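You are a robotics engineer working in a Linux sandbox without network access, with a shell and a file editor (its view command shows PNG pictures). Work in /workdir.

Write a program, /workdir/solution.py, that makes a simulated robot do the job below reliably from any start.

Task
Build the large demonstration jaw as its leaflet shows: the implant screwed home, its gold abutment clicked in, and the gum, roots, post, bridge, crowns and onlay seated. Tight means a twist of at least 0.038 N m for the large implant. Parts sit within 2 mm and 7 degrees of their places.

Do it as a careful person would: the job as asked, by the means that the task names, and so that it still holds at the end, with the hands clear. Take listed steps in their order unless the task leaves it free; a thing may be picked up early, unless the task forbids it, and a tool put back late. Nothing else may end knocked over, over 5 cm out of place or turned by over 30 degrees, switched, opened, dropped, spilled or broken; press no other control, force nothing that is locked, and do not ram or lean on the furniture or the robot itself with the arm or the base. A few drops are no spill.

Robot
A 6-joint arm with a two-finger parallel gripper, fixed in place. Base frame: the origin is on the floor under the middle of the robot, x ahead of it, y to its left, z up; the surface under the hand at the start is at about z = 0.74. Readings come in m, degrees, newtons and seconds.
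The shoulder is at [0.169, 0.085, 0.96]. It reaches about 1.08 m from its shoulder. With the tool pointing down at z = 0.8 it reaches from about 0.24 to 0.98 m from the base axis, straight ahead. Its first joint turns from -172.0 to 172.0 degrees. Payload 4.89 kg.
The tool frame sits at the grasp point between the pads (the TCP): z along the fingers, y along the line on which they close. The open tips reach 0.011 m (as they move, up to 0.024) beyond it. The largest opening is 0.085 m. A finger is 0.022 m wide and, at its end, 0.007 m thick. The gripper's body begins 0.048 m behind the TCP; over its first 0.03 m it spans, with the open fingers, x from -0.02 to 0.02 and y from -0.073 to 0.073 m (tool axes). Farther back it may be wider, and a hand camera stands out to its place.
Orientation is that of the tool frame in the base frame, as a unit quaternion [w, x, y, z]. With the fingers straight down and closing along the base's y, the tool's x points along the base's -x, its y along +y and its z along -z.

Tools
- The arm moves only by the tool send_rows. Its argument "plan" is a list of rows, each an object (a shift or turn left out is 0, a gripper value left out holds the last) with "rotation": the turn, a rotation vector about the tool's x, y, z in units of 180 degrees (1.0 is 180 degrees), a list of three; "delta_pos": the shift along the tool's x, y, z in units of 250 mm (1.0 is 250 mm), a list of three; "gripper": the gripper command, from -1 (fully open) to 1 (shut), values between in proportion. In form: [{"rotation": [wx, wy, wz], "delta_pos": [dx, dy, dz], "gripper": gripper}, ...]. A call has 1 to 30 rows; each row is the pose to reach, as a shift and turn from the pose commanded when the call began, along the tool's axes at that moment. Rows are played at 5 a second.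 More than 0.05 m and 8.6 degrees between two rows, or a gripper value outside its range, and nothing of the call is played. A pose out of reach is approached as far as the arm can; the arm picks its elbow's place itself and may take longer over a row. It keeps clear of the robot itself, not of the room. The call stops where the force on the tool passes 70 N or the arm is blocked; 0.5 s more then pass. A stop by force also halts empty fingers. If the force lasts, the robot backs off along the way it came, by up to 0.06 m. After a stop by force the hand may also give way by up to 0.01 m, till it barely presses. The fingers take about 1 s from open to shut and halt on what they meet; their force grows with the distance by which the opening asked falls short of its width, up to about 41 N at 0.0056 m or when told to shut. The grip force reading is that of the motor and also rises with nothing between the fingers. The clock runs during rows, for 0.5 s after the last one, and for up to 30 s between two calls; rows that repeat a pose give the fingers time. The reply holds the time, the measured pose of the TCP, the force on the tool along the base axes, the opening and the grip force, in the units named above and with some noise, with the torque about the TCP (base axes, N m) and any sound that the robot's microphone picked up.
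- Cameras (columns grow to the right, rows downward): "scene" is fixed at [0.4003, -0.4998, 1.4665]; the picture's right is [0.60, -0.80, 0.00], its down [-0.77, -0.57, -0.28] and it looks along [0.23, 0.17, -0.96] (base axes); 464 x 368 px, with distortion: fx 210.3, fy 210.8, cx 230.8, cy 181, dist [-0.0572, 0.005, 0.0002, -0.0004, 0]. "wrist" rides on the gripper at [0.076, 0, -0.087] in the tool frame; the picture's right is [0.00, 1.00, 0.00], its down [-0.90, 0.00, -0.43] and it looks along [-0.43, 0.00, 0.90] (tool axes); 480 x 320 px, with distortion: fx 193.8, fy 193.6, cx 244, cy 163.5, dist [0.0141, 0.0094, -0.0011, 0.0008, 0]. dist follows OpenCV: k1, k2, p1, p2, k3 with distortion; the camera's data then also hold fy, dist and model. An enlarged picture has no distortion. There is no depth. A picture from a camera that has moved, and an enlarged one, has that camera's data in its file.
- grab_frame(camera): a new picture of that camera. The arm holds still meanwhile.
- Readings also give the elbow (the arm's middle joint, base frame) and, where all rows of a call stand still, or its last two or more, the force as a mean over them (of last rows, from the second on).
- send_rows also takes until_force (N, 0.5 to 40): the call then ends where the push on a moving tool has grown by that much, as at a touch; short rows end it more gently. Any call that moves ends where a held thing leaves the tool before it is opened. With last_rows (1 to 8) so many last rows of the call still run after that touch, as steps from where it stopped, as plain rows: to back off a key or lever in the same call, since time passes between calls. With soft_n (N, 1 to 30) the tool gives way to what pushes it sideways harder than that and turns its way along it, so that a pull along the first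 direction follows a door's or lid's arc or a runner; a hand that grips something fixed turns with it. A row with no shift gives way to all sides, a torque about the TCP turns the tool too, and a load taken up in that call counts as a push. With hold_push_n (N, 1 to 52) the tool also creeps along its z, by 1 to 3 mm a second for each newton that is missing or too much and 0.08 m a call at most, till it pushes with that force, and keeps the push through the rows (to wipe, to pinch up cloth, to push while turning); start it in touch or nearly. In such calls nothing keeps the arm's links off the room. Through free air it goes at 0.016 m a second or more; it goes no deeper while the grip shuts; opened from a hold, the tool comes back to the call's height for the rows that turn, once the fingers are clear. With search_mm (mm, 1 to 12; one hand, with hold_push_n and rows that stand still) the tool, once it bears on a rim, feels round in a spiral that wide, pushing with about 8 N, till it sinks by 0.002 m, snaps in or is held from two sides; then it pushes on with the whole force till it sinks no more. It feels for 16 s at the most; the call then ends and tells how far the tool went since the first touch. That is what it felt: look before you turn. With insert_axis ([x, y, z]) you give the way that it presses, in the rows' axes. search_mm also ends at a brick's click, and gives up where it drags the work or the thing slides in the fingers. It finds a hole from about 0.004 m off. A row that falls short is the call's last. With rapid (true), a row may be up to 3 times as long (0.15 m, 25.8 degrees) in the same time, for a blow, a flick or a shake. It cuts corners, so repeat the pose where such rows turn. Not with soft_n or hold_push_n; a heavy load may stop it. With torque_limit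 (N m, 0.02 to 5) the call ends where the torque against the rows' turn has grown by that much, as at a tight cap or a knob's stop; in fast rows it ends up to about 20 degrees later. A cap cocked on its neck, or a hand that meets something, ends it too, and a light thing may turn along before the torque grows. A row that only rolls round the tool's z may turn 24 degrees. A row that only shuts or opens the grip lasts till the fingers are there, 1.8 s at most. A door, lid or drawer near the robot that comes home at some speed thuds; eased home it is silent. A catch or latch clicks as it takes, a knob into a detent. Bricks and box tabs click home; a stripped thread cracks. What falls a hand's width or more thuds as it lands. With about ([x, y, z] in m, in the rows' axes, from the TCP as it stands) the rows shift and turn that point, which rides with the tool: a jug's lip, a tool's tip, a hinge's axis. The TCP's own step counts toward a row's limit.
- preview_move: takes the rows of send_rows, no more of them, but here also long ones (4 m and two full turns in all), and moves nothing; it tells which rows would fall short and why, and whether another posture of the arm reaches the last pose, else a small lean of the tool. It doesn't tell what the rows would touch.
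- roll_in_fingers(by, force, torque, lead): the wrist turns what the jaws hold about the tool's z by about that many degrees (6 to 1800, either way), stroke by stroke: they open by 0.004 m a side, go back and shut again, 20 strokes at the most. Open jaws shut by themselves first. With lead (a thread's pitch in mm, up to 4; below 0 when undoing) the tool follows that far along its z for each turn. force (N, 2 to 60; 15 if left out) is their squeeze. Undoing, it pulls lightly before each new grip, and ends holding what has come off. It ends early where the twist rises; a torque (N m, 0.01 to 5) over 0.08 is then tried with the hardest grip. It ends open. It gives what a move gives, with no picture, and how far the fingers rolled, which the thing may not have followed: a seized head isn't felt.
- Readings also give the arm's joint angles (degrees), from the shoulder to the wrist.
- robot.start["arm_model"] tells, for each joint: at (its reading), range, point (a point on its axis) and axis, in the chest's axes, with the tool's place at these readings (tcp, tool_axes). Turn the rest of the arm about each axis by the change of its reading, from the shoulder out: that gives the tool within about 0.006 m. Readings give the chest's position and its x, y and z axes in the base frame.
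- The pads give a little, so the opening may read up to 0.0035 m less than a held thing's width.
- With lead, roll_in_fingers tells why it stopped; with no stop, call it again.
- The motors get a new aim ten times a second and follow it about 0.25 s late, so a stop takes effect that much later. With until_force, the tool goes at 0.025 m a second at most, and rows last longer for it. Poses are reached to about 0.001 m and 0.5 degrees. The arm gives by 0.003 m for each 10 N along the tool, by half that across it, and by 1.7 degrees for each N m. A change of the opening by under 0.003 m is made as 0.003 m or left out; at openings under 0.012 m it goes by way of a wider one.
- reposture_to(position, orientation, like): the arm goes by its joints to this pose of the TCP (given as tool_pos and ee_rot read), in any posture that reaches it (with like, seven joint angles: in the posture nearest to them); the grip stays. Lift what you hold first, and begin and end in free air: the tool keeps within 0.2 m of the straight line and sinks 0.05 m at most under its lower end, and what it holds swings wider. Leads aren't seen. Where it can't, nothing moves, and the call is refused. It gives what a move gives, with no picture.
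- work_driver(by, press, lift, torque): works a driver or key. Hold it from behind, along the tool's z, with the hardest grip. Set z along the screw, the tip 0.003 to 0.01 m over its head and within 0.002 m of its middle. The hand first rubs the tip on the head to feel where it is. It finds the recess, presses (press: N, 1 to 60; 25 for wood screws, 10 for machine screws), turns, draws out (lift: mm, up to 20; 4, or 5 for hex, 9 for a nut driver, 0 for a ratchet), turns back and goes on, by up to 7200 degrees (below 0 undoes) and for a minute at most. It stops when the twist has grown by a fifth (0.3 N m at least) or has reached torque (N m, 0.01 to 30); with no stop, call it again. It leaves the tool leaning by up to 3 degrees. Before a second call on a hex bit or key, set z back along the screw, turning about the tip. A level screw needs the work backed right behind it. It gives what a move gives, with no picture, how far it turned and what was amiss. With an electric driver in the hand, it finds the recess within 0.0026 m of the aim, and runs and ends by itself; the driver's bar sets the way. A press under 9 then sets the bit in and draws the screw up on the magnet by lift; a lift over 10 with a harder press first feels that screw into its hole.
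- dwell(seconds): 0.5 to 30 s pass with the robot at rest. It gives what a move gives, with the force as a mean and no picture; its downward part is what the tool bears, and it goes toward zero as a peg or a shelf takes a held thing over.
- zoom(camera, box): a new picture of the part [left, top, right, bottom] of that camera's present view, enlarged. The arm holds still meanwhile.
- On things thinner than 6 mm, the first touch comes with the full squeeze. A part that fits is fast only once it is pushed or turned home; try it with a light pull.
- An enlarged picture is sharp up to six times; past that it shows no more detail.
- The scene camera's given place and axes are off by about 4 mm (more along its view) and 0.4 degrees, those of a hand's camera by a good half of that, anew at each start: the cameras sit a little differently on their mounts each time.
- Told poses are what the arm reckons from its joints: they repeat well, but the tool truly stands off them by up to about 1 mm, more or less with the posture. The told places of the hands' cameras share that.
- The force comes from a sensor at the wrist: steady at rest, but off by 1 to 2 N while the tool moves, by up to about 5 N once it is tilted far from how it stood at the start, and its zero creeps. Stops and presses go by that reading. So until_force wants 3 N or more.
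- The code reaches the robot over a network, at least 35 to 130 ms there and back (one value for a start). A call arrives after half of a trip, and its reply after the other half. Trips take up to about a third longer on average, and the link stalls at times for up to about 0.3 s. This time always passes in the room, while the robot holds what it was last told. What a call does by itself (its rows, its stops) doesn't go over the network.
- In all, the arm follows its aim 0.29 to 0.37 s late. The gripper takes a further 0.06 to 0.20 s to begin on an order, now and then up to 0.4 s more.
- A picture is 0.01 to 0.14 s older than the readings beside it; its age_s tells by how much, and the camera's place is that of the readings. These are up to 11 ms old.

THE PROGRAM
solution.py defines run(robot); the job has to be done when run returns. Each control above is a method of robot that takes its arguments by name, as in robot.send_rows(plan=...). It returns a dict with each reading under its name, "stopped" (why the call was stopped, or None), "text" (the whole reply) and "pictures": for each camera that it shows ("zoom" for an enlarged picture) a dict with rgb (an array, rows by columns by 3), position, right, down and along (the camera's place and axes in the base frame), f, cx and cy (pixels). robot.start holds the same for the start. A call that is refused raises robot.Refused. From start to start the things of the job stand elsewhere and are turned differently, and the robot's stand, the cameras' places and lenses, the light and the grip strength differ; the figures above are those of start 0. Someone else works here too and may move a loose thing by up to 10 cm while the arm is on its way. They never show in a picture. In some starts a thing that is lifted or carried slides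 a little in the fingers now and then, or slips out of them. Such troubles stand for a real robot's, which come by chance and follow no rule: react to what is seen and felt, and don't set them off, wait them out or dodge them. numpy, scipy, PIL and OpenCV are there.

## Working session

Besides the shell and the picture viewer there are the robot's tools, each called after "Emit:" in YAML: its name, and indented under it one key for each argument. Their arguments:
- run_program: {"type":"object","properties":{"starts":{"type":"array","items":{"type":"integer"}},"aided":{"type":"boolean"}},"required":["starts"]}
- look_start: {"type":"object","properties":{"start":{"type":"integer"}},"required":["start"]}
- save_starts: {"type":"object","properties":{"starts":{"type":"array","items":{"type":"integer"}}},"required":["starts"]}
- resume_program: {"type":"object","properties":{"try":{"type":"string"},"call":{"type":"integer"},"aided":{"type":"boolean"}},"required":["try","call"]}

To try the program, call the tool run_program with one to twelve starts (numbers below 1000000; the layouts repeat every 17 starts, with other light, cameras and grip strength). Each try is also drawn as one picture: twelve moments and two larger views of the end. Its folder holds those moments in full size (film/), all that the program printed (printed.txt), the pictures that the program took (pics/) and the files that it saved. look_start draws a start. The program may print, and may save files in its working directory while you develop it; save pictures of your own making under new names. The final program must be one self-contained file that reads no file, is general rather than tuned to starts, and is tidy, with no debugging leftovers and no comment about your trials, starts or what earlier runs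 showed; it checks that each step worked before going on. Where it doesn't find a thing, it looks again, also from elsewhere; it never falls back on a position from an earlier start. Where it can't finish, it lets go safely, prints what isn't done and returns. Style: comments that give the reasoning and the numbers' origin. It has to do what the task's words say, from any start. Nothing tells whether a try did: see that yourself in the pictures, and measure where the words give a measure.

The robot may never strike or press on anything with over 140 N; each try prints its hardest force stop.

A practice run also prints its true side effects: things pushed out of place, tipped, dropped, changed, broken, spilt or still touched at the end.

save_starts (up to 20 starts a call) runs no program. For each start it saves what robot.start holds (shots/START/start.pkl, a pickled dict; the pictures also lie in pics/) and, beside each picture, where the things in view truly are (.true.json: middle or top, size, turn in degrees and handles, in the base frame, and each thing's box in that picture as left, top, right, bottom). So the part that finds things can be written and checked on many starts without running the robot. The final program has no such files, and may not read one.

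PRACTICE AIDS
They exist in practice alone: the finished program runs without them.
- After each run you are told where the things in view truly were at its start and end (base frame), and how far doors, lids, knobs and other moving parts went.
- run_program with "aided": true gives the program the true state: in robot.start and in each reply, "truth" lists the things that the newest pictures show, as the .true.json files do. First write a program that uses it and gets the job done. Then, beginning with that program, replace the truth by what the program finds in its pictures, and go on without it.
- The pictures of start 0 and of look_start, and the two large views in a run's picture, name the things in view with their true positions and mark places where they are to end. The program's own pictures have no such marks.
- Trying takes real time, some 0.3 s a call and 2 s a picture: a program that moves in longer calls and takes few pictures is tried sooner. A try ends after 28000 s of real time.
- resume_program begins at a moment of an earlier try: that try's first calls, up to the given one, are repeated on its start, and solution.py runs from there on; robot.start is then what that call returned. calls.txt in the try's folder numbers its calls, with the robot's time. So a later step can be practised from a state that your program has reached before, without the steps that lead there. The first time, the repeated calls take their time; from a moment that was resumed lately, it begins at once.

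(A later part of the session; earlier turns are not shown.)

```bash
cd /workdir; cat dev/arm.py dev/parts.py dev/table.py
```

```text
class Trouble(Exception):
    """A step did not work; the message says which."""


DOWN = np.diag([-1.0, 1.0, -1.0])  # fingers straight down, closing along the base's y
OPEN = 0.085
BALL = np.array([rot(UP, turn) @ rot(EY, slope) @ EX for turn in range(0, 360, 30) for slope in (0, 25, 50, 75)])


def tip_reach(opening):
    """How far the fingertips stand beyond the TCP: they swing on 57 mm links, from 11 mm when open to 24."""
    return np.sqrt(0.05715 ** 2 - (opening / 2 - 0.00587) ** 2) - 0.03285


def outward(point):
    return unit(point * [1, 1, 0])


class Arm:
    """Motion and kinematics. Rows count from the commanded pose, which isn't told, so it is tracked as aim."""

    def __init__(self, robot):
        self.robot = robot
        start, model = robot.start, robot.start["arm_model"]
        self.joints = [i for i, axis in enumerate(model["axis"]) if any(axis)]
        chest = frame(start["chest position"], np.array(start["chest axes"]).T)
        self.rest, self.limits = np.array(model["at"])[self.joints], np.array(model["range"])[self.joints]
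        self.pivots = place(chest, np.array(model["point"])[self.joints])
        self.axes = np.array([unit(chest[:3, :3] @ model["axis"][i]) for i in self.joints])
        self.tool = chest @ frame(model["tcp"], Rotation.from_matrix(np.array(model["tool_axes"]).T).as_matrix())
        self.read(start)
        self.aim = self.pose

    def read(self, reply):
        w, x, y, z = reply["ee_rot"]
        self.pose = frame(reply["tool_pos"], Rotation.from_quat([x, y, z, w]).as_matrix())
        self.angles = np.array(reply["joint angles"])[self.joints]
        self.force = np.array(reply.get("mean force", reply["ft_force"]))
        self.opening, self.reply = reply["grip_width"], reply
        return reply

    def forward(self, angles):
        """The tool's pose, and a point on each joint's axis and that axis."""
        turns = Rotation.from_rotvec(self.axes * np.radians(angles - self.rest)[:, None]).as_matrix()
        T, pivots, axes = np.eye(4), [], []
        for turn, pivot, axis in zip(turns, self.pivots, self.axes):
            pivots.append(place(T, pivot))
            axes.append(T[:3, :3] @ axis)
            T = T @ frame(pivot - turn @ pivot, turn)
        return T @ self.tool, np.array(pivots), np.array(axes)

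    def solve(self, T, near=None):
        """Joint angles for a tool pose in the elbow-up posture, or None. The elbow stays 12 degrees from
        straight, the wrist 20 from its singularity and the last joint 6 from its stops."""
        if near is None:
            bearing = np.degrees(np.arctan2(T[1, 3] - self.pivots[0, 1], T[0, 3] - self.pivots[0, 0]))
            near = [bearing - 12, 35, 85, 120, 90, wrap(bearing - 12 - yaw_of(T[:3, :3] @ DOWN))]
        q = np.array(near, float)
        for _ in range(30):
            now, pivots, axes = self.forward(q)
            error = np.r_[T[:3, 3] - now[:3, 3], 0.3 * Rotation.from_matrix(T[:3, :3] @ now[:3, :3].T).as_rotvec()]
            if np.linalg.norm(error) < 3e-4:
                q[5] = wrap(q[5])
                inside = np.all((q > self.limits[:, 0] + 6) & (q < self.limits[:, 1] - 6))
                return q if inside and 20 < q[4] < 160 else None
            J = np.vstack([np.cross(axes, now[:3, 3] - pivots).T, 0.3 * axes.T])
            step = np.degrees(np.linalg.solve(J.T @ J + 1e-4 * np.eye(6), J.T @ error))
            q += step * min(1, 25 / np.abs(step).max())
            q[2] = max(q[2], 12)
        return None

    def links(self, angles):
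        """Points around the wrist and the end of the forearm, taken as balls of 65 mm radius. The forearm lies
        to one side along the axis of the fourth joint."""
        _, pivots, axes = self.forward(angles)
        along = unit(pivots[2] - pivots[3])
        centres = [pivots[4]] + [pivots[3] + side * axes[3] + back * along for side in (-0.1, 0, 0.1) for back in (0, 0.1)]
        return (np.array(centres)[:, None] + 0.065 * BALL).reshape(-1, 3)

    def play(self, poses, opening=None, **options):
        """Send these tool poses as rows, 30 to a call. Returns why it stopped, or None."""
        for first in range(0, len(poses), 30):
            batch, plan = poses[first:first + 30], []
            for pose in batch:
                step = inv(self.aim) @ pose
                plan.append({"delta_pos": (step[:3, 3] / 0.25).tolist(),
                             "rotation": (Rotation.from_matrix(step[:3, :3]).as_rotvec() / np.pi).tolist()})
                if opening is not None:
                    plan[-1]["gripper"] = float(np.clip(1 - 2 * opening / OPEN, -1, 1))
            before = self.force
            reply = self.read(self.robot.send_rows(plan=plan, **options))
            miss = self.pose[:3, 3] - batch[-1][:3, 3]
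            if reply["stopped"] or "hold_push_n" in options or np.linalg.norm(miss) > 0.006:
                self.aim = self.pose
                return reply["stopped"] or (None if "hold_push_n" in options else "fell short")
            # The arm lands anywhere within about 0.6 mm and 0.35 degrees of its aim, so a reading
            # corrects the aim only in part, and not at all while a load bends the arm.
            self.aim = batch[-1]
            if max(np.linalg.norm(self.force), np.linalg.norm(before)) < 4:
                self.aim = between(self.aim, self.pose, 0.25)
        return None

    def line(self, T, step=0.04, rest=0, opening=None, **options):
        """Straight to T in rows of at most this step, then as many rows at rest."""
        count = max(np.linalg.norm(T[:3, 3] - self.aim[:3, 3]) / step, angle_of(inv(self.aim) @ T) / 8, 1)
        count = int(np.ceil(count))
        return self.play([between(self.aim, T, k / count) for k in range(1, count + 1)] + [T] * rest, opening, **options)

    def crossing(self, T, level):
        """Poses from over the tool to over T, at this level or higher. The tool turns as it would on a move by
        joints, which keeps the last joint within its stops, and is drawn in where it would be out of reach."""
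        goal = self.solve(T)
        if goal is None:
            raise Trouble("a pose is out of reach")
        start, end = [np.r_[pose[:2, 3], max(pose[2, 3], level)] for pose in (self.aim, T)]
        count = int(np.ceil(max(np.linalg.norm(end - start) / 0.04, np.abs(goal - self.angles).max() / 7, 1)))
        poses = []
        for share in np.linspace(0, 1, count + 1):
            angles = self.angles + (goal - self.angles) * share
            R = {0: self.aim, 1: T}.get(share, self.forward(angles)[0])[:3, :3]
            pose = frame(start + (end - start) * share, R)
            drawn = (shifted(pose, -by * outward(pose[:3, 3])) for by in np.arange(0, 0.1, 0.01))
            poses.append(next((near for near in drawn if self.solve(near, angles) is not None), pose))
        return poses

    def follow(self, corners, opening=None):
        """Through free air by these poses, in rows within the limit of 0.05 m and 8.6 degrees."""
        poses = []
        for a, b in zip([self.aim] + corners, corners):
            count = int(np.ceil(max(np.linalg.norm(b[:3, 3] - a[:3, 3]) / 0.045, angle_of(inv(a) @ b) / 8.3) - 1e-3))
            poses += [between(a, b, k / count) for k in range(1, count + 1)]
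        stopped = self.play(poses + corners[-1:], opening)
        if stopped:
            raise Trouble(f"the arm was stopped on its way ({stopped})")

    def feel(self, T, force=4):
        """Slowly straight to T. Returns whether it touched something first."""
        return bool(self.line(T, step=0.004, rest=1, until_force=force))

    def set_opening(self, opening):
        self.play([self.aim] * 3, opening)


class Part:
    """A piece of the kit. seat and slot: its foot's x and z (mm) on the block and in the rack. grip: the height
    on it (mm) that the pads close on, and by how much the tips reach past that. twins: in how many turns about
    its axis it looks the same. drop: how far (mm) it may fall into its slot."""

    def __init__(self, name, shape, seat=None, grip=None, twins=1, slot=None, drop=0):
        self.name, self.shape, self.twins, self.drop = name, shape, twins, drop * MM
        self.seat, self.slot = [None if at is None else frame([at[0] * MM, 0, at[1] * MM]) for at in (seat, slot)]
        self.pose, self.seated, self.not_at = None, False, []
        if grip:
            self.grip, self.depth = np.array(grip) * MM

    @property
    def body(self):
        return self.shape, self.pose

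    @property
    def middle(self):
        return place(self.pose, self.shape.middle)

    @cached_property
    def rests(self):
        """Upright, then on each side that looks different, and on its head."""
        sides = [(1, 0, 0), (0, 1, 0), (-1, 0, 0), (0, -1, 0)][:4 // self.twins or 1] + [(0, 0, 1)]
        rests = [frame(self.shape.middle * [-1, -1, 0])]
        for rest in map(self.shape.rest, sides):
            if all(angle_between(rest[2, :3], other[2, :3]) > 20 for other in rests):
                rests.append(rest)
        return rests

    @cached_property
    def leanings(self):
        """Lying with one end up on something low, such as the gum."""
        poses = [frame(R=rot(np.cross(rest[:3, 2], UP), pitch)) @ rest
                 for rest in self.rests if abs(rest[2, 2]) < 0.3 for pitch in (-14, 14, 24)]
        return [shifted(pose, -np.r_[place(pose, self.shape.middle)[:2], place(pose, self.shape.points)[:, 2].min()])
                for pose in poses if self.shape.high[2] > 0.04]

    def like(self, pose, other):
        """Of the poses that look the same as this one, the nearest to the other."""
        if self.twins == ROUND:
            z = pose[:3, 2]
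            y = unit(np.cross(z, other[:3, 0]))
            return frame(pose[:3, 3], np.c_[np.cross(y, z), y, z]) if y.any() else pose
        return min(self.twins_of(pose), key=lambda T: angle_of(inv(T) @ other))

    def twins_of(self, pose):
        return [pose @ frame(R=rot(UP, 360 * k / self.twins)) for k in range(self.twins)]


ROUND = 24


def kit():
    """The parts in the order of the leaflet."""
    return [Part("implant", IMPLANT, (-45.9, 24), (36, 5), ROUND, slot=(-23.5, 7.9), drop=14),
            Part("gum", GUM, (0, 52), (4.5, 3.3)),
            Part("canine root", CANINE, (-70, 21), (41, 5), 2, slot=(-70.5, 5), drop=16),
            Part("premolar root", PREMOLAR, (-22.1, 21), (42, 5), 2, slot=(117.5, 5), drop=16),
            Part("molar root", MOLAR, (35.5, 21), (42, 5), 2, slot=(-164.5, 5), drop=16),
            Part("drilled molar", DRILLED, (68.9, 21), (55, 6), slot=(23.5, 5), drop=16),
            Part("post", POST, (-70, 54), (19, 4), 2, slot=(-117.5, 23), drop=5),
            Part("abutment", ABUTMENT, (-45.9, 59.9), (15, 4), ROUND, slot=(70.5, 28.4), drop=3),
            Part("bridge", BRIDGE, (9.2, 67), (12, 8)),
            Part("pointed crown", POINTED, (-70, 67.4), (7, 4.5)),
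            Part("implant crown", IMPLANT_CROWN, (-45.9, 67.4), (12, 8)),
            Part("onlay", ONLAY, (68.9, 73), (11.5, 3), slot=(164.5, 28.4), drop=2)]


def hand_boxes(grip, opening):
    """Boxes (x from, to, y from, to, z from, to; m) that hold one half of the hand while it closes from this
    opening to that grip: pad, its backing, knuckle, body, base, wrist and camera."""
    inner, outer, tip = grip / 2 / MM, opening / 2 / MM, tip_reach(grip) / MM
    return MM * np.array([[-11, 11, inner, outer + 7.5, tip - 38, tip],
                          [-8, 8, inner + 2, outer + 14, tip - 40, tip - 6],
                          [-20, 20, inner + 2, outer + 31, tip - 62, tip - 36],
                          [-20, 20, 0, max(66, outer + 31), -100, -48],
                          [-42, 42, 0, 45, -250, -70],
                          [35, 102, 0, 26, -125, -70]])


@lru_cache(None)
def hand_shape(opening_mm):
    """What the hand hides from its camera, a little larger than it is."""
    solids = []
    for x0, x1, y0, y1, z0, z1 in hand_boxes(opening_mm * MM, opening_mm * MM)[:4] / MM:
        for side in (1, -1):
            solids.append([ring(z, x1 + 0.7, (y1 - y0) / 2 + 1, 0.1) + [0, side * (y0 + y1) / 2, 0] for z in (z0, z1 + 0.7)])
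    return Shape(solids)


@lru_cache(None)
def hand_cloud(grip_mm, opening_mm):
    """Points on the faces of the hand's boxes: 3 mm apart on the fingers, 8 mm on the rest."""
    points = []
    for number, box in enumerate(hand_boxes(grip_mm * MM, opening_mm * MM)):
        ends = box.reshape(3, 2)
        steps = [np.linspace(a, b, int((b - a) / (0.003 if number < 2 else 0.008)) + 2) for a, b in ends]
        grid = np.stack(np.meshgrid(*steps), -1).reshape(-1, 3)
        points.append(grid[np.isclose(grid[..., None], ends).any((1, 2))])
    return np.vstack([np.vstack(points) * [1, side, 1] for side in (1, -1)])


class Table:
    """A height map of the table around the block. It holds what is no piece of the kit; those are drawn in from
    their shapes when needed."""
    CELL, CELLS = 0.002, 620

    def __init__(self, views, block):
        """Where a camera sees the bare table, all along that ray is free. The table is known by its tint, the
        commonest around the block."""
        self.views, self.level = views, block[2, 3]
        self.corner = block[:3, 3] - np.array([1, 1, 0]) * self.CELL * self.CELLS / 2
        middle = slice(self.CELLS // 2 - 100, self.CELLS // 2 + 100)
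        tints = np.vstack([self.redraw(view, view.tint)[middle, middle].reshape(-1, 2) for view in views])
        tint = np.median(tints[tints.any(1)], 0)
        self.masks = [plain(view, tint) for view in views]
        self.bare = self.seen_free(0)

        # The top is the hull of the bare cells, and goes on behind the farthest ones. Around it is free air.
        seen, away = np.argwhere(self.bare)[:, ::-1], away_from_robot(block)[:2, 1]
        depth = (seen - self.CELLS / 2) @ away * self.CELL
        far = seen[depth >= min(0.15, depth.max())]
        top, behind = np.zeros((2, self.CELLS, self.CELLS), np.uint8)
        cv2.fillConvexPoly(top, cv2.convexHull(seen), 1)
        cv2.fillConvexPoly(behind, cv2.convexHull(np.vstack([far, far + (away * self.CELLS).astype(int)])), 1)
        self.top = cv2.erode(top, disc(3)) > 0
        taken = (self.top | (cv2.erode(behind, disc(6)) > 0)) & ~self.bare
        self.heights = np.zeros(taken.shape, np.float32)
        for height in np.r_[0:0.1:0.005, 0.1:0.28:0.01]:
            taken &= ~self.seen_free(height)
            self.heights[taken] = height + 0.005
        # What wasn't seen free is no higher than the label feeder (75 mm), or than the leaflet, which leans back.
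        self.heights = np.minimum(self.heights, np.maximum(0.08, 0.02 + 2.5 * self.distances(self.bare)))

    def cells(self, points):
        index = np.clip(np.round((points[..., :2] - self.corner[:2]) / self.CELL), 0, self.CELLS - 1).astype(int)
        return index[..., 1], index[..., 0]

    def redraw(self, view, image, height=0.0):
        """What the view's image shows at this height over each cell."""
        K = np.array([[view.f, 0, view.centre[0]], [0, view.f, view.centre[1]], [0, 0, 1]])
        H = K @ view.R.T @ np.c_[self.CELL * EX, self.CELL * EY, self.corner + height * UP - view.eye]
        return cv2.warpPerspective(image, H, (self.CELLS,) * 2, flags=cv2.INTER_NEAREST | cv2.WARP_INVERSE_MAP)

    def seen_free(self, height):
        return sum(self.redraw(view, mask, height) for view, mask in zip(self.views, self.masks)) > 0

    def distances(self, cells):
        """For each cell, how far the nearest of these is."""
        return cv2.distanceTransform(np.uint8(~cells), cv2.DIST_L2, 5) * self.CELL

    def drawn(self, bodies):
        heights = np.zeros_like(self.heights)
        for shape, pose in bodies:
            points = place(pose, shape.cloud)
            np.maximum.at(heights, self.cells(points), points[:, 2] - self.level)
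        return cv2.morphologyEx(heights, cv2.MORPH_CLOSE, disc(1))

    def floor(self, bodies, margin=0):
        """The level of all that stands on the table, these bodies too, widened by so many cells."""
        return self.level + cv2.dilate(np.maximum(self.heights, self.drawn(bodies)), disc(margin))

    def gap(self, floor, points):
        """How far these points could sink before one meets that floor."""
        return (points[:, 2] - floor[self.cells(points)]).min()

    def large(self, bodies):
        """The cells of other things that are over 60 mm wide, as no loose part is."""
        clear = (self.heights == 0) | (self.distances(self.drawn(bodies) > 0) < 0.012)
        return self.distances(self.distances(clear) > 0.03) < 0.036

    def forget(self, bodies):
        """Take these bodies, with the halo that their edges leave, out of the map."""
        self.heights[(self.distances(self.drawn(bodies) > 0) < 0.014) & ~self.large(bodies)] = 0

    def spots(self, bodies):
        """Where small things stand that aren't among these bodies, the largest first. Each view votes on what
        is 12 mm over a cell. Steep views count most, since a crown's side can have just the table's colour."""
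        odd, votes = 0, 1e-3
        for view, mask in zip(self.views, self.masks):
            rays = view.rays(np.dstack(np.meshgrid(*map(np.arange, view.size))))
            weight = np.float32((rays[..., 2] ** 2 / (rays ** 2).sum(-1)) ** 3)
            for shape, pose in bodies:
                hull = cv2.convexHull(view.project(place(pose, shape.points))[0].astype(np.int32))
                cv2.polylines(cv2.fillConvexPoly(weight, hull, 0), [hull], True, 0, 9)
            odd = odd + self.redraw(view, weight * (1 - cv2.morphologyEx(mask, cv2.MORPH_OPEN, disc(6))), 0.012)
            votes = votes + self.redraw(view, weight, 0.012)
        self.odd = odd = (cv2.GaussianBlur(odd / votes, (0, 0), 1) > 0.62) & self.top & ~self.large(bodies)
        return self.peaks(self.distances(~odd), 0.005, 0.012)

    def peaks(self, size, least, gap):
        """The table's points where a map of distances peaks, the highest first, each outside the others' circles."""
        size, points = size.copy(), []
        while size.max() > least:
            row, column = np.unravel_index(size.argmax(), size.shape)
            points.append(self.corner + self.CELL * np.array([column, row, 0]))
            cv2.circle(size, (int(column), int(row)), int((size.max() + gap) / self.CELL), 0, -1)
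        return points


def plain(view, tint):
    """The pixels that show the table of this tint, as large patches without an edge, or the flat blue card on it."""
    yellow, green = cv2.split(view.tint - tint)
    like = (yellow > -0.07) & (yellow < 0.12) & (np.abs(green) < 0.05)
    smooth = cv2.GaussianBlur(view.tensor[..., 2], (0, 0), 1) < 4 ** 2
    card = cv2.dilate(cv2.erode(np.uint8(yellow < -0.8), disc(2)), disc(10))
    # Opening the mask shuts the gaps in faint outlines.
    mask = cv2.morphologyEx(np.uint8(like & smooth) | card, cv2.MORPH_OPEN, disc(3))
    _, labels, stats, _ = cv2.connectedComponentsWithStats(mask, connectivity=4)
    return mask * (stats[labels, cv2.CC_STAT_AREA] > 2000)


def disc(radius):
    steps = np.arange(-radius, radius + 1)
    return np.uint8(np.hypot(*np.meshgrid(steps, steps)) <= radius + 0.45)


def away_from_robot(block):
    """The block's frame, turned round if need be so that its y points away from the robot."""
    return block if block[:2, 1] @ block[:2, 3] > 0 else block @ frame(R=rot(UP, 180))
```

```bash
cd /workdir; cat dev/bench.py dev/plan.py
```

```text
TABLE = 0.74  # the task's rough height of the table, until a touch has measured it


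class Bench:
    """What is known of the things on the table: how it is found out, and how the hand moves among them."""

    def __init__(self, robot):
        self.robot, self.arm = robot, Arm(robot)
        self.eye = Eye(robot, self.arm)
        self.parts, self.block, self.rack = kit(), Part("block", BLOCK), Part("rack", RACK)
        self.gum = self.parts[1]
        self.table = None
        self.held = self.grip = None  # the part in the hand, and its pose in the tool frame

    def bodies(self, but=None):
        """All that is known to stand on the table."""
        return [part.body for part in [self.block, self.rack] + self.parts
                if part.pose is not None and part is not but and part is not self.held]

    def move_block(self, pose):
        for part in self.parts:
            if part.seated:
                part.pose = pose @ inv(self.block.pose) @ part.pose
        self.block.pose = pose

    # Moving

    def ceiling(self):
        """The level to stay over in free air: 20 mm beside and 12 mm over everything, and everywhere over the
        tallest loose part (59 mm), since one may have been put anywhere."""
        return np.maximum(self.table.floor(self.bodies(), 10), self.table.level + 0.06) + 0.012

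    def lift_needed(self, T, ceiling, opening=None):
        """By how much the hand at T, with what it holds, lies under the ceiling."""
        if opening is None:
            opening = self.arm.opening
        points = hand_cloud(*[5 * round(opening / MM / 5)] * 2)[::3]
        if self.held:
            points = np.vstack([points, place(self.grip, self.held.shape.points)])
        return max(0.0, -self.table.gap(ceiling, place(T, points)))

    def go(self, T, opening=None):
        """To T, crossing at the lowest free level. With no map yet, that is over the leaflet (265 mm)."""
        if self.table is None:
            crossing = self.arm.crossing(T, TABLE + 0.3)
        else:
            ceiling, level = self.ceiling(), 0.0
            for _ in range(5):
                crossing = self.arm.crossing(T, level)
                lifts = [max(self.lift_needed(pose, ceiling, width) for width in (None, opening)) for pose in crossing]
                if max(lifts) < MM:
                    break
                level = max(pose[2, 3] + lift for pose, lift in zip(crossing, lifts) if lift > 0) + MM
        # The fingers stay as they are until they have risen clear.
        if opening is not None and crossing[0][2, 3] > self.arm.aim[2, 3] + 0.01:
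            self.arm.follow(crossing[:1])
        self.arm.follow(crossing + [T], opening)

    def over(self, T, opening=None):
        """The pose in free air over T, drawn in towards the robot if it is out of reach."""
        raised = shifted(T, UP * max(0.02, self.lift_needed(T, self.ceiling(), opening)))
        poses = (shifted(raised, -by * outward(T[:3, 3])) for by in np.arange(0, 0.05, 0.005))
        return next((pose for pose in poses if self.arm.solve(pose) is not None), raised)

    def rise(self):
        self.arm.follow([self.over(self.arm.aim)])

    def stand(self, point, offset, R):
        """Go to a free pose that has the point at about this offset in the tool frame, or a little farther, with
        the tool turned as near to R as the arm's reach allows. Returns whether there is one."""
        ceiling = None if self.table is None else self.ceiling()
        for lean, turn in product(range(0, 37, 6), (0, 25, -25)):
            Q = rot(np.cross(outward(point), UP), lean) @ rot(UP, turn) @ R
            T = frame(point - Q @ offset, Q)
            lift = max(0, TABLE + 0.29 - T[2, 3]) if ceiling is None else self.lift_needed(T, ceiling, OPEN)
            T = shifted(T, UP * lift)
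            angles = self.arm.solve(T)
            if angles is not None and lift < 0.1 and (ceiling is None or self.table.gap(ceiling, self.arm.links(angles)) > 0):
                self.go(T, OPEN)
                return True
        return False

    # Looking over the whole table

    def sweep(self, block):
        """Pictures from 0.39 m up, of all the table within 0.3 m of the block and on to beyond the label feeder.
        Each is of a half of the rows that the fingers leave free."""
        block, views = away_from_robot(block), []
        R = block[:3, :3] @ rot(UP, 90) @ DOWN
        width, rows = self.eye.whole.size[0], self.eye.whole.size[1] / 2
        for row, y in enumerate((-0.2, -0.04, 0.12)):
            for x in (-0.44, -0.22, 0, 0.22)[::-1 if row % 2 else 1]:
                if self.stand(place(block, [x, y, 0]), np.array([0.076, 0, 0.3]), R):
                    views += [self.eye.take([left, 6, left + width / 2, rows + 6]) for left in (4, width / 2)]
        return views

    def guesses(self):
        """Where the scene camera suggests that the block is: the best are where the rack and the gum are near."""
        size = self.robot.start["pictures"]["scene"]["rgb"].shape
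        scene = View(self.robot.zoom(camera="scene", box=[0, 0, size[1], size[0]])["pictures"]["zoom"])
        centre = scene.on_level(scene.size / 2, TABLE)
        blocks, *others = [find_bar(shape, [scene], centre, 0.8, 3 * MM) for shape in (BLOCK, RACK, GUM)]
        scored = [(score + sum(max([s for s, T in found if np.linalg.norm((T - pose)[:3, 3]) < 0.25], default=0)
                               for found in others), pose) for score, pose in blocks]
        return [pose for _, pose in sorted(scored, key=first, reverse=True) if np.linalg.norm(pose[:2, 3]) < 0.95]

    def find_block(self):
        """Returns the pictures of a sweep that showed the block."""
        tried = []
        for turn in (40, -80, None):
            for guess in self.guesses():
                if all(np.linalg.norm(guess[:3, 3] - point) > 0.2 for point in tried):
                    tried.append(guess[:3, 3])
                    views = self.sweep(guess)
                    if self.locate(self.block, views, guess[:3, 3]):
                        return views
            if turn:  # the arm may have hidden it
                self.go(frame(R=rot(UP, turn)) @ self.arm.aim)
        raise Trouble("the block was not found")

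    def locate(self, bar, views, centre):
        """Find the block, the rack or the gum in a sweep's pictures."""
        others = [body for body in self.bodies(bar) if bar is not self.block]
        scored = []
        for _, pose in find_bar(bar.shape, views, centre, 0.36):
            near = facing(views, pose[:3, 3], 6)
            pose = fit(bar.shape, pose, near, others, (10, 10, 0.01 if self.table else 8, 0.01, 0.01, 5), (6, 4) + REACHES)
            scored.append((support(bar.shape, pose, near, others, 0.8), pose))
        score, pose = max(scored, key=first, default=(0, None))
        if score < 0.25:
            return False
        if bar is self.block:
            self.move_block(pose)
        bar.pose = pose
        return True

    def calibrate(self, sweep):
        """The camera sits some mm off its told place. Views of the block from three sides and two distances show
        by how much, all but its height, which would pass for the table's: a light touch on the block gives that."""
        views, R = facing(sweep, self.block.middle), self.block.pose[:3, :3]
        for turn, side in ((0, 0.03), (90, 0.076), (90, 0), (180, 0.03)):
            if self.stand(self.block.pose[:3, 3], np.array([side, 0, 0.14]), R @ rot(UP, turn) @ DOWN):
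                views.append(self.eye.take_of(*self.block.body, 0.015))
        pose = fit(*self.block.body, views, (), (10, 10, 8, 0.01, 0.01, 10), (6, 4, 3), count=300)
        # There is no socket at x = 6 mm, under the bridge's middle tooth.
        top = frame(place(pose, [0.006, 0, 0.052 + tip_reach(0)]), self.arm.aim[:3, :3])
        self.go(shifted(top, UP * 0.03), 0)
        if not self.arm.feel(shifted(top, -UP * 0.015), 3):
            raise Trouble("the block's top was not felt")
        pose[2, 3] += self.arm.pose[2, 3] - top[2, 3]
        self.rise()
        self.block.pose, self.eye.mount = fit(BLOCK, pose, views, (), LEVEL, (6, 4) + REACHES, mount=np.eye(4), count=300)
        for view in sweep:
            view.set_mount(self.eye.mount)

    def survey(self):
        """Find everything afresh."""
        if self.table is None:
            views = self.find_block()
            self.table = Table(views, self.block.pose)
            self.table.forget([self.block.body])
            try:
                self.calibrate(views)
            except Trouble:
                self.table = None
                raise
        else:
            views = self.sweep(self.block.pose)
            if not self.locate(self.block, views, self.block.pose[:3, 3]):
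                raise Trouble("the block was not found")
        for part in self.parts:
            if not part.seated:
                part.pose = None
        for bar in (self.rack, self.gum):
            if not bar.seated:
                bar.pose = None
                self.locate(bar, views, self.block.pose[:3, 3])
        self.table = Table(views, self.block.pose)
        self.find_parts(views)
        self.table.forget(self.bodies())

    def find_parts(self, views):
        """First the likely places, then, for what is still missing, every way of lying at ever more places."""
        def missing():
            return [part for part in self.parts if part.pose is None and part is not self.gum]

        def at(spots, rests, height=0.0):
            return [(*search(part, rests(part), spot + UP * height, facing(views, spot + UP * 0.015), self.bodies()), part)
                    for spot in spots for part in missing()]

        found = []
        for part in missing():
            if part.slot is not None and self.rack.pose is not None:
                pose = self.rack.pose @ part.slot
                near = facing(views, pose[:3, 3])
                pose = fit(part.shape, pose, near, self.bodies(), (2, 2, 1.5, 2, 2, 3))
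                found.append((support(part.shape, pose, near, self.bodies(), 0.6), pose, part))
        self.assign(found, 0.5)
        # All stand upright as a rule, but the implant, which can't stand on its tip.
        found += at(self.table.spots(self.bodies()), lambda part: [part.rests[part is self.parts[0]]])
        self.assign(found, 0.45)
        if missing():
            found += at(self.table.spots(self.bodies()), lambda part: part.rests[1:] + part.leanings)
            self.assign(found, 0.45)
        for bar in (self.gum, self.rack, self.block):
            if missing() and bar.pose is not None:
                low, high = bar.shape.low, bar.shape.high
                spots = place(bar.pose, [[x, y, 0] for x in np.arange(low[0] + 0.01, high[0], 0.035) for y in (-0.018, 0.018)])
                found += at(spots, lambda part: part.rests, bar.shape.points[-1, 2])
                if bar is self.gum:
                    found += at(spots, lambda part: part.leanings)
                self.assign(found, 0.45)
        self.assign(found, 0.3)

    def assign(self, found, least):
        """Give the parts the best of these (support, pose, part) that don't overlap. Large parts go first, since
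        a small one can match a piece of a large one."""
        for score, pose, part in sorted(found, key=lambda entry: -entry[0] * entry[2].shape.radius ** 0.5):
            if score >= least and part.pose is None:
                middle = place(pose, part.shape.middle)
                others = [place(other.pose, other.shape.cloud) for other in self.parts
                          if other.pose is not None and other is not self.gum]
                if all(np.linalg.norm(points - middle, axis=-1).min() > 0.01 for points in others + part.not_at):
                    part.pose = pose

    # Looking closely

    def close_views(self, part, offsets=((0.076, 0), (0.04, 0.09), (-0.03, 0))):
        """Pictures from straight above, from its side and from its end."""
        end = part.pose[:3, 0] if abs(part.pose[2, 2]) > 0.7 else part.pose[:3, 2]
        heading = np.degrees(np.arctan2(end[1], end[0]))
        choices = [rot(UP, heading + turn) @ DOWN for turn in (0, 180)]
        R, views = min(choices, key=lambda R: angle_of(R.T @ self.arm.aim[:3, :3])), []
        for x, y in offsets:
            if any(self.stand(part.middle, np.array([x, y, 0.06]), Q) for Q in (R, rot(UP, 180) @ R)):
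                views.append(self.eye.take_of(*part.body, 0.012))
        return views

    def inspect(self, part):
        """Measure a loose part's pose from near by. Those that aren't quite the same both ways round are tried
        both ways. Returns the pictures."""
        views, others = self.close_views(part), self.bodies(part)
        poses = [part.pose]
        if part.twins == 1:
            poses.append(part.pose @ twist(np.array([0, 0, 0, 0, 0, np.pi]), part.shape.middle))
        poses = [fit(part.shape, pose, views, others, FREE, (4,) + REACHES) for pose in poses]
        score, pose = max(((support(part.shape, pose, views, others), pose) for pose in poses), key=first)
        if score < 0.35:
            part.not_at, part.pose = part.not_at[-2:] + [part.middle], None
            raise Trouble(f"the {part.name} is not where it was thought to be")
        part.pose = part.like(pose, part.pose) if part.twins == ROUND else pose
        return views


class Grasp(NamedTuple):
    tool: np.ndarray  # the tool's pose in the part's frame
    width: float  # of the part between the pads
    opening: float  # of the fingers on their way down


def grasps(part, pose, level):
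    """Ways to take hold of a part at this pose, the best first. The pads close along a level line on two opposite
    sides, and the tool may lean about that line."""
    axis, middle = pose[:3, 2], part.shape.middle
    standing, hold = abs(axis[2]) > 0.95, place(pose, [middle[0], middle[1], part.grip])
    if standing:
        turns = (0, 180, 90, 270) + ((30, 210, 150, 330, 60, 240, 120, 300) if part.twins == ROUND else ())
        lines = [(rot(axis, turn) @ pose[:3, 1], hold) for turn in turns]
    else:
        across = unit(np.cross(axis, UP))
        lines = [(across, hold), (-across, hold)]
        if abs(axis[2]) < 0.15:  # end to end, where there is no room at its sides
            lines += [(np.cross(across, side * UP), place(pose, middle)) for side in (1, -1)]
    cloud = place(pose, part.shape.cloud)
    for lean, (y, hold), less in product((0, 12, -12, 24, -24, 35, -35, 45, -45, 55, -55), lines, (0, 0.003)):
        z = rot(y, lean) @ (-axis if axis[2] > 0.95 else -UP)
        z = unit(z - y * (y @ z))
        R = np.c_[np.cross(y, z), y, z]
        # The pads' lowest corner goes this far under the hold, but stays 2 mm over the table. The hold then lies
        # in the middle of the level line across the pad, whose half width is 11 mm.
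        sin, cos = abs(R[2, 0]) + 1e-9, -R[2, 2]
        depth = min((part.depth if standing else 0.006) * cos + 0.011 * sin, hold[2] - level - 0.002) - less
        if depth < 0.0022:
            continue
        aside = max(0.0, 0.011 - depth / (2 * sin))
        tips = hold + R @ [aside * np.sign(R[2, 0]), 0, (depth - (0.011 - aside) * sin) / cos]
        local = (cloud - tips) @ R
        gripped = local[(np.abs(local[:, 0]) < 0.011) & (local[:, 2] < 0), 1]
        centre, width = (gripped.max() + gripped.min()) / 2, np.ptp(gripped)
        passed = 2 * np.abs(local[(np.abs(local[:, 0]) < 0.014) & (local[:, 2] < 0.002), 1] - centre).max()
        tool = inv(pose) @ frame(tips + R @ [0, centre, -tip_reach(width)], R)
        for spare in (0.013, 0.007):
            if passed + spare < OPEN:
                yield Grasp(tool, width, passed + spare)


class Planner:
    """Chooses the next move of a part. A part goes into the jaw only with the tool upright and closing across the
    jaw, where the fingers pass its neighbours. If it can't be taken so, it is first stood in the rack or put
    on a free spot of the table."""

    def __init__(self, bench, part, margin):
        self.arm, self.table, self.part, self.rack = bench.arm, bench.table, part, bench.rack.pose
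        self.block = bench.block.pose
        self.floor = self.table.floor(bench.bodies(part), margin)
        room = self.table.distances((self.floor > self.table.level + MM) | ~self.table.top)
        spots = self.table.peaks(np.minimum(room, 0.07 + room / 100), np.hypot(*part.shape.high[:2]) + 0.02, 0)
        spots = [spot for spot in spots if 0.4 < np.linalg.norm(spot[:2]) < 0.85]
        self.spots = sorted(spots, key=lambda spot: np.linalg.norm(spot - self.block[:3, 3]))[:4]

    def rise_needed(self, pose, grasp):
        """How far over this pose the part must stay for the hand to keep 1.2 mm clear; infinite out of reach."""
        T = pose @ grasp.tool
        if abs(T[2, 1]) > 0.32 or T[2, 2] > -0.55:
            return np.inf
        hand = hand_cloud(round(grasp.width / MM), round(grasp.opening / MM))
        rise = 0.0012 - self.table.gap(self.floor, place(T, hand))
        if rise > 0.02:
            return np.inf
        angles = self.arm.solve(shifted(T, UP * 0.06))
        if angles is None or self.table.gap(self.floor, self.arm.links(angles)) < 0.07:
            return np.inf
        return max(rise, 0.0)

    def seat_for(self, grasp):
        """The seat, turned as this grasp needs it, or None."""
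        for seat in self.part.twins_of(self.block @ self.part.seat):
            T = seat @ grasp.tool
            if T[2, 2] < -0.999 and abs(T[:3, 1] @ self.block[:3, 1]) > 0.999:
                if self.arm.solve(shifted(T, UP * 0.06)) is not None:
                    return seat
        return None

    def stations(self, moves):
        """Where the part may be put down, and from how high, with so many moves to go."""
        part, slots = self.part, []
        if moves == 2 and part.slot is not None and self.rack is not None:
            slot = self.rack @ part.slot
            if self.floor[self.table.cells(slot[:3, 3])] < self.rack[2, 3] + RACK.high[2] + 0.002:
                slots = [(pose, part.drop) for pose in part.twins_of(slot)]
        rests = part.rests[1:] if moves > 2 else [] if slots else part.rests[:1]
        return slots + [(frame(spot, self.block[:3, :3] @ rot(UP, heading)) @ rest, 0.001)
                        for spot in self.spots for rest in rests for heading in (0, 180, 90, 270, 45, 135, 225, 315)]

    def move(self, pose, moves):
        """The first (grasp, target, rise) of a way to the seat in so many moves, or None."""
        stations, dead = self.stations(moves) if moves > 1 else [], set()
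        for grasp in grasps(self.part, pose, self.table.level):
            if moves == 1:
                seat = self.seat_for(grasp)
                if seat is not None and self.rise_needed(pose, grasp) == 0:
                    return grasp, seat, 0.0
            elif self.rise_needed(pose, grasp) == 0:
                for number, (station, drop) in enumerate(stations):
                    rise = np.inf if number in dead else self.rise_needed(station, grasp)
                    if rise <= drop:
                        if self.move(station, moves - 1):
                            return grasp, station, rise
                        dead.add(number)
        return None


def next_move(bench, part, aside=False):
    """Few moves are better than many, but a margin (in cells of 2 mm) is better than none. Also returns whether
    the target is the seat."""
    for moves, margin in ((1, 2), (1, 1), (2, 2), (2, 1), (1, 0), (3, 2), (2, 0), (3, 0)):
        move = not (aside and moves == 1) and Planner(bench, part, margin).move(part.pose, moves)
        if move:
            return *move, moves == 1
    return None
```

```bash
cd /workdir; cat dev/off.py dev/t_id.py dev/t_plan.py dev/e2.py; cat dev/exp.py
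```

```text
import pickle,sys,time
for f in ('head','geom','shapes','see','find','arm','parts','table','bench','plan'): exec(open(f'/workdir/dev/{f}.py').read())
np.set_printoptions(precision=2,suppress=True,linewidth=200)
NAMES={'implant':'large implant','gum':'gum strip','canine root':'hollow canine root','post':'core post','abutment':'implant abutment','bridge':'large bridge','pointed crown':'large pointed crown','implant crown':'large implant crown','onlay':'molar onlay','block':'demonstration jaw block','rack':'root rack'}
def survey(k):
    L=pickle.load(open(f'/workdir/data/survey{k}.pkl','rb'))
    if k<17: return [View(p) for p,_ in L['views']],L['truth'],View(L['scene'])
    V=[View(p,told,np.eye(4),[(hand_shape(round(o/MM)),tool)]) for p,told,tool,o in L['views']]
    global CAL; CAL=V[L['n']:]
    return V[:L['n']],L['truth'],View(L['scene'])
def tpose(t,z=.7405): return frame([t['centre'][0],t['centre'][1],z],rot(UP,t['yaw']))
def sheet(ims,cols,out='/workdir/m1.png'):
    ims=list(ims)
    while len(ims)%cols: ims.append(ims[0]*0)
    cv2.imwrite(out,np.vstack([np.hstack(ims[r:r+cols]) for r in range(0,len(ims),cols)])[...,::-1])
def setup(k):
    V,T,S=survey(k); B=tpose(T[NAMES['block']])
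    if k>=17:
        W=facing(V,B[:3,3]+UP*.03)+CAL; B=fit(BLOCK,B,W,(),(10,10,8,.01,.01,10),(6,4,3),count=300); B[2,3]=.7405; B,mount=fit(BLOCK,B,W,(),LEVEL,(6,4)+REACHES,mount=np.eye(4),count=300)
        print('  cal',(B[:2,3]-T[NAMES['block']]['centre'][:2])*1000,mount[:3,3]*1000,'%.2f'%angle_of(mount),['%.2f'%support(BLOCK,B,[v]) for v in W])
        for v in V: v.set_mount(mount)
    bodies=[(BLOCK,B)]+[(s,fit(s,tpose(T[NAMES[n]],B[2,3]),V,spread=LEVEL)) for s,n in ((RACK,'rack'),(GUM,'gum'))]
    return V,T,B,bodies

def overlay(shape,pose,v,others=(),size=110,out=220):
    c=v.project(place(pose,shape.middle))[0]; k=out/size
    im=cv2.warpAffine(np.uint8(np.clip(v.rgb*1.4,0,255)),np.array([[k,0,out/2-k*c[0]],[0,k,out/2-k*c[1]]]),(out,out),flags=cv2.INTER_CUBIC)
    for u in outline(shape,pose,v,others,70)[1]: cv2.circle(im,tuple((((u-c)*k+out/2)*8).astype(int)),7,(0,255,255),-1,cv2.LINE_AA,3)
    return im
exec(open('/workdir/dev/off.py').read())
K=[p for p in kit() if p.name not in('gum','post','abutment','onlay')]
for k in map(int,sys.argv[1:]):
    V,T,B,bodies=setup(k); t0=time.time()
    t=Table(V,B); spots=t.spots(bodies); print('start',k,len(spots))
    for s in spots:
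        views=facing(V,s+UP*.015); d,n=min((np.linalg.norm((s-T[NAMES.get(p.name,p.name)]['centre'])[:2]),p.name) for p in K if NAMES.get(p.name,p.name) in T)
        res=[search(p,p.rests[1:2] if p.name=='implant' else p.rests[:1],s,views,bodies) for p in K]
        i=int(np.argmax([r[0] for r in res])); p=K[i]; tt=T.get(NAMES.get(p.name,p.name))
        print('  %-14s d%3.0f v%d'%(n,d*1000,len(views)),' '.join(('[%2.0f]' if q.name==n and d<.03 else ' %2.0f ')%(100*r[0]) for q,r in zip(K,res)),'' if p.name==n else 'WRONG',(place(res[i][1],p.shape.middle)-tt['centre'])*1000 if p.name==n else '', '%.0f'%wrap(yaw_of(res[i][1])-tt['yaw']) if p.name==n else '')
    print('  %.0fs'%(time.time()-t0))
exec(open('/workdir/dev/off.py').read())
def bench(k):
    class R: start=pickle.load(open(f'/workdir/shots/{k%17}/start.pkl','rb'))
    b=Bench(R); V,T,B,bodies=setup(k); b.table=Table(V,B); t0=time.time()
    ok=[b.locate(bar,V,B[:3,3]) for bar in (b.block,b.rack,b.gum)]
    b.find_parts(V); b.table.forget(b.bodies())
    out=[]
    for p in [b.block,b.rack]+b.parts:
        t=T.get(NAMES.get(p.name,p.name))
        if p.pose is None: out.append(p.name+' MISSING')
        elif t:
            d=np.linalg.norm((p.middle-t['centre'])[:2])*1000
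            if d>6: out.append(p.name+' off %.0f'%d)
    print('start',k,'%.0fs'%(time.time()-t0),out)
    return b,T
if __name__=='__main__':
  for k in map(int,sys.argv[1:]):
    b,T=bench(k); pickle.dump({p.name:p.pose for p in [b.block,b.rack]+b.parts},open(f'/tmp/poses{k}.pkl','wb'))
    for p in b.parts:
        if p.pose is None: continue
        s=''; t0=time.time()
        for i in range(4):
            m=next_move(b,p)
            if not m: s+=' NOPLAN'; break
            g,target,rise,final=m; A,Z=p.pose@g.tool,target@g.tool
            s+=' [lean %.0f>%.0f w%.0f o%.0f r%.0f %s]'%(angle_between(A[:3,2],-UP),angle_between(Z[:3,2],-UP),g.width*1000,g.opening*1000,rise*1000,'seat' if final else np.round(place(inv(b.block.pose),target[:3,3])*1000))
            p.pose=target
            if final: break
        if i or 'NOPL' in s or time.time()-t0>2: print('   ',p.name,s,'%.1fs'%(time.time()-t0))
import pickle
def run(robot):
    a=Arm(robot); eye=Eye(robot,a); T={t['name']:t for t in robot.start['truth']}
    b=T['demonstration jaw block']; B=frame([*b['centre'][:2],.74],rot(UP,b['yaw']))
    class R:
        def zoom(s,**k):
            r=robot.zoom(**k); T.update({t['name']:t for t in r['truth']}); s.last=r; return r
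    eye.robot=R()
    log={'scene':robot.zoom(camera='scene',box=[0,0,464,368])['pictures']['zoom'],'views':[],'wrist':robot.start['pictures']['wrist']}
    def stand(point,offset,R):
        side=unit(np.cross(point*[1,1,0],UP))
        for lean in (0,6,12,18,24,30,36):
            Q=rot(side,lean)@R; P=frame(point-Q@offset,Q)
            if a.solve(P) is not None and P[2,3]>.74+.22: return P,lean
        return None,None
    def keep(v): log['views'].append((eye.robot.last['pictures']['zoom'],v.told,v.blockers[0][1],a.opening))
    R0=B[:3,:3]@rot(UP,90)@DOWN; leans=[]
    for i,y in enumerate((-.2,-.04,.12)):
        for x in (-.44,-.22,0,.22)[::1-2*(i%2)]:
            P,lean=stand(place(B,[x,y,0]),np.array([.076,0,.30]),R0); leans.append(lean)
            if P is None: continue
            a.travel(P,.95,OPEN)
            for box in ([4,6,244,166],[240,6,480,166]): keep(eye.take(box))
    print(leans,list(eye.robot.last))
    log['n']=len(log['views'])
    for yaw,back in ((0,.03),(90,.076),(90,0),(180,.03)):
        Q=B[:3,:3]@rot(UP,yaw)@DOWN
        a.travel(frame(place(B,[0,0,.14])-Q@[back,0,0],Q),.88,OPEN); keep(eye.take_of(BLOCK,B,.015))
    log['truth']=T
    pickle.dump(log,open('log.pkl','wb'))


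import pickle
NAMES={'implant':'large implant','gum':'gum strip','canine root':'hollow canine root','post':'core post','abutment':'implant abutment','bridge':'large bridge','pointed crown':'large pointed crown','implant crown':'large implant crown','onlay':'molar onlay','block':'demonstration jaw block','rack':'root rack'}
np.set_printoptions(precision=2,suppress=True,linewidth=200)
class X:
    def __init__(s,robot):
        s.robot=robot; s.arm=Arm(robot); s.parts=kit(); s.P={p.name:p for p in s.parts}; s.block=Part('block',BLOCK); s.rack=Part('rack',RACK)
        w=robot.start['pictures'].get('wrist'); s.mount=np.eye(4); s.truth={}; s.held=None; s.log=[]
        s.cam=frame([.076,0,-.087],np.c_[[0,1,0],[-.903,0,-.43],[-.43,0,.903]]); s.note(robot.start)
        st=pickle.load(open('/workdir/shots/1/start.pkl','rb')) if w is None else robot.start
        class R: start=st
        s.cam=inv(Arm(R).pose)@View(st['pictures']['wrist']).told
    def note(s,r): s.truth.update({t['name']:t for t in r.get('truth',[])})
    def t(s,p): return s.truth.get(NAMES.get(p.name,p.name))
    def zoom(s,shape,pose,margin=.008):
        q=place(inv(s.arm.pose@s.cam),place(pose,shape.points)); uv=[244,163.5]+193.8*q[:,:2]/q[:,2:]; m=margin*193.8/q[:,2].min()
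        lo,hi=uv.min(0)-m,uv.max(0)+m; half=np.array([1.5,1])*np.clip(((hi-lo)/2/[1.5,1]).max(),27,160); c=np.clip((lo+hi)/2,half,[480,320]-half)
        r=s.robot.zoom(camera='wrist',box=[int(round(x)) for x in (*(c-half),*(c+half))]); s.note(r)
        new=View(r['pictures']['zoom']).told@inv(s.cam); print('      settle',(new[:3,3]-s.arm.pose[:3,3])*1000) if np.linalg.norm(new[:3,3]-s.arm.pose[:3,3])>.0004 else 0; s.arm.pose=new
        v=View(r['pictures']['zoom'],s.mount,[(hand_shape(round(s.arm.opening/MM)),s.arm.pose)]); s.last=(r['pictures']['zoom'],s.arm.pose,s.arm.opening); return v
    def others(s,part): return [p.body for p in s.parts+[s.block,s.rack] if p is not part and p.pose is not None and (p is not s.held)]+([(s.held.shape,s.arm.pose@s.grip)] if s.held and s.held is not part else [])
    def show(s,name,shape,pose,views):
        ims=[]
        for v in views:
            im=np.clip(v.rgb[:,:,::-1]*1.4,0,255).astype(np.uint8).copy()
            for u in outline(shape,pose,v,(),200)[1]: cv2.circle(im,tuple((u*8).astype(int)),6,(255,0,0),-1,cv2.LINE_AA,3)
            ims.append(im)
        s.n=getattr(s,'n',0)+1; cv2.imwrite(f'v{s.n:03d}_{name.replace(" ","_")}.png',np.hstack(ims))
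    def calibrate(s):
        b=s.t(s.block); B=frame([*b['centre'][:2],.7405],rot(UP,b['yaw'])); V=[]
        for yaw in (0,90,180):
            R=B[:3,:3]@rot(UP,yaw)@DOWN
            for back in ((.03,) if yaw!=90 else (.076,0)):
                s.arm.travel(frame(place(B,[0,0,.14])-R@[back,0,0],R),.88,OPEN); V.append(s.zoom(BLOCK,B,.015))
        B=fit(BLOCK,B,V,reaches=(6,4,3),count=300)
        B,s.mount=fit(BLOCK,B,V,spread=(10,10,5,.01,.01,10),reaches=(4,3,2,1.4,1,.7,.5,.5),mount=s.mount,count=300)
        B=frame(B[:3,3],rot(UP,yaw_of(B)))
        s.block.pose=B; s.table=B[2,3]; print('block',B[:3,3]*1000,yaw_of(B),support(BLOCK,B,V),'mount',s.mount[:3,3]*1000,angle_of(s.mount)); s.show('block',BLOCK,B,V)
    def rel(s,part,pose=None):
        T=inv(s.block.pose)@(part.pose if pose is None else pose); return T[:3,3]*1000,np.degrees(Rotation.from_matrix(T[:3,:3]).as_rotvec())
    def hover_look(s,part,T,opening,spread,back=.06,reaches=REACHES):
        V=[]
        for side in (-.07,0):
            s.arm.travel(T@frame([side,0,-back]),.88 if side else 0,opening); V.append(s.zoom(*part.body))
        part.pose=fit(part.shape,part.pose,V,s.others(part),spread,reaches); print(part.name,'seen',*s.rel(part),'support %.2f'%support(*part.body,V,s.others(part))); s.show(part.name,*part.body,V)
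        for v in V: s.log.append((part.name,'seen',v.rgb,v.pose,v.f,v.centre,part.pose,s.block.pose))
        return V
    def G(s,part,az=0,tilt=0,lat=0):
        R=rot(UP,az)@DOWN@rot(EY,tilt); w=part.widths[1 if az%180==0 else 0]
        return frame(UP*part.grip-R@[lat,0,tip_reach(w)-part.depth],R),w
    def inhand(s):
        part=s.held; v=s.zoom(part.shape,s.arm.pose@s.grip); T=s.arm.pose@s.grip
        T2=fit(part.shape,T,[v],(),(3,.3,2,.5,8,.7),axes=s.arm.pose[:3,:3]); T2=part.like(T2,T); d=inv(s.arm.pose)@T2
        print('  in hand: change',(d[:3,3]-s.grip[:3,3])*1000,np.degrees(Rotation.from_matrix(d[:3,:3]@s.grip[:3,:3].T).as_rotvec()),'support %.2f'%support(part.shape,T2,[v]),'opening %.1f'%(s.arm.opening*1000)); s.show('held',part.shape,T2,[v]); s.grip=d
        s.log.append((part.name,'held',v.rgb,v.pose,v.f,v.centre,T2,s.arm.pose))
    def pick(s,part,G,w,shut=0):
        a=s.arm; T=part.pose@G
        a.line(T@frame([0,0,-.025]),rest=1); st=a.line(T,step=.004,rest=1,until_force=4); print('  down',st,(a.pose[:3,3]-T[:3,3])*1000)
        a.set_opening(shut); print('  grip %.1f of %.1f'%(a.opening*1000,w*1000),a.reply['finger_force'],a.force)
        s.held=part; s.grip=inv(a.pose)@part.pose; s.grip[1,3]=inv(G)[1,3]
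        a.line(shifted(a.aim,UP*.02),step=.01); print('  lift',a.line(shifted(a.aim,UP*.04),step=.02,rest=1)); s.inhand()
    def put(s,target,over=.04,past=.002,force=4):
        a=s.arm; part=s.held
        a.travel(shifted(target,UP*over)@inv(s.grip),.89); s.inhand()
        a.line(shifted(target,UP*over)@inv(s.grip),rest=1); a.line(shifted(target,UP*(over-.006))@inv(s.grip),step=.003,rest=1)
        print('  off',((a.pose@s.grip)[:3,3]-target[:3,3])*1000,angle_of(inv(a.pose@s.grip)@target))
        st=a.line(shifted(target,-UP*past)@inv(s.grip),step=.003,rest=1,until_force=force)
        print('  put',st,((a.pose@s.grip)[:3,3]-target[:3,3])*1000,a.force,a.reply['text'][-150:] if 'sound' in a.reply['text'] else '')
    def release(s,back=.06):
        a=s.arm; part=s.held; part.pose=a.pose@s.grip; s.held=None
        a.set_opening(a.opening+.012); a.line(a.aim@frame([0,0,-.02]),step=.01); a.line(a.aim@frame([0,0,.02-back]))
    def upright(s,part,z=None):
        t=s.t(part); part.pose=frame([*t['centre'][:2],s.table if z is None else z],rot(UP,t['yaw']))
    def best_az(s,part,target,azs=(0,180)):
        return min((az for az in azs if s.arm.solve(part.pose@s.G(part,az)[0]) is not None and s.arm.solve(target@s.G(part,az)[0]) is not None),key=lambda az:abs(s.arm.solve(part.pose@s.G(part,az)[0])[5]))
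def resume(robot,k,folder):
    st=pickle.load(open(f'/workdir/shots/{k}/start.pkl','rb')); print('start keys',list(robot.start))
    class R:
        start={**st,**{a:b for a,b in robot.start.items() if a not in('chest position','chest axes')}}
        def __getattr__(s,n): return getattr(robot,n)
    s=X(R()); D=pickle.load(open(f'/workdir/runs/{folder}/state.pkl','rb'))
    s.mount,s.block.pose,s.rack.pose,s.grip,aim,s.table,truth=D[:7]; s.truth={**truth,**s.truth}
    if len(D)>7:
        for p in s.parts: p.pose=D[7][p.name]
    return s
def save(s): pickle.dump((s.mount,s.block.pose,s.rack.pose,getattr(s,'grip',None),s.arm.aim,s.table,s.truth,{p.name:p.pose for p in s.parts}),open('state.pkl','wb'))
```

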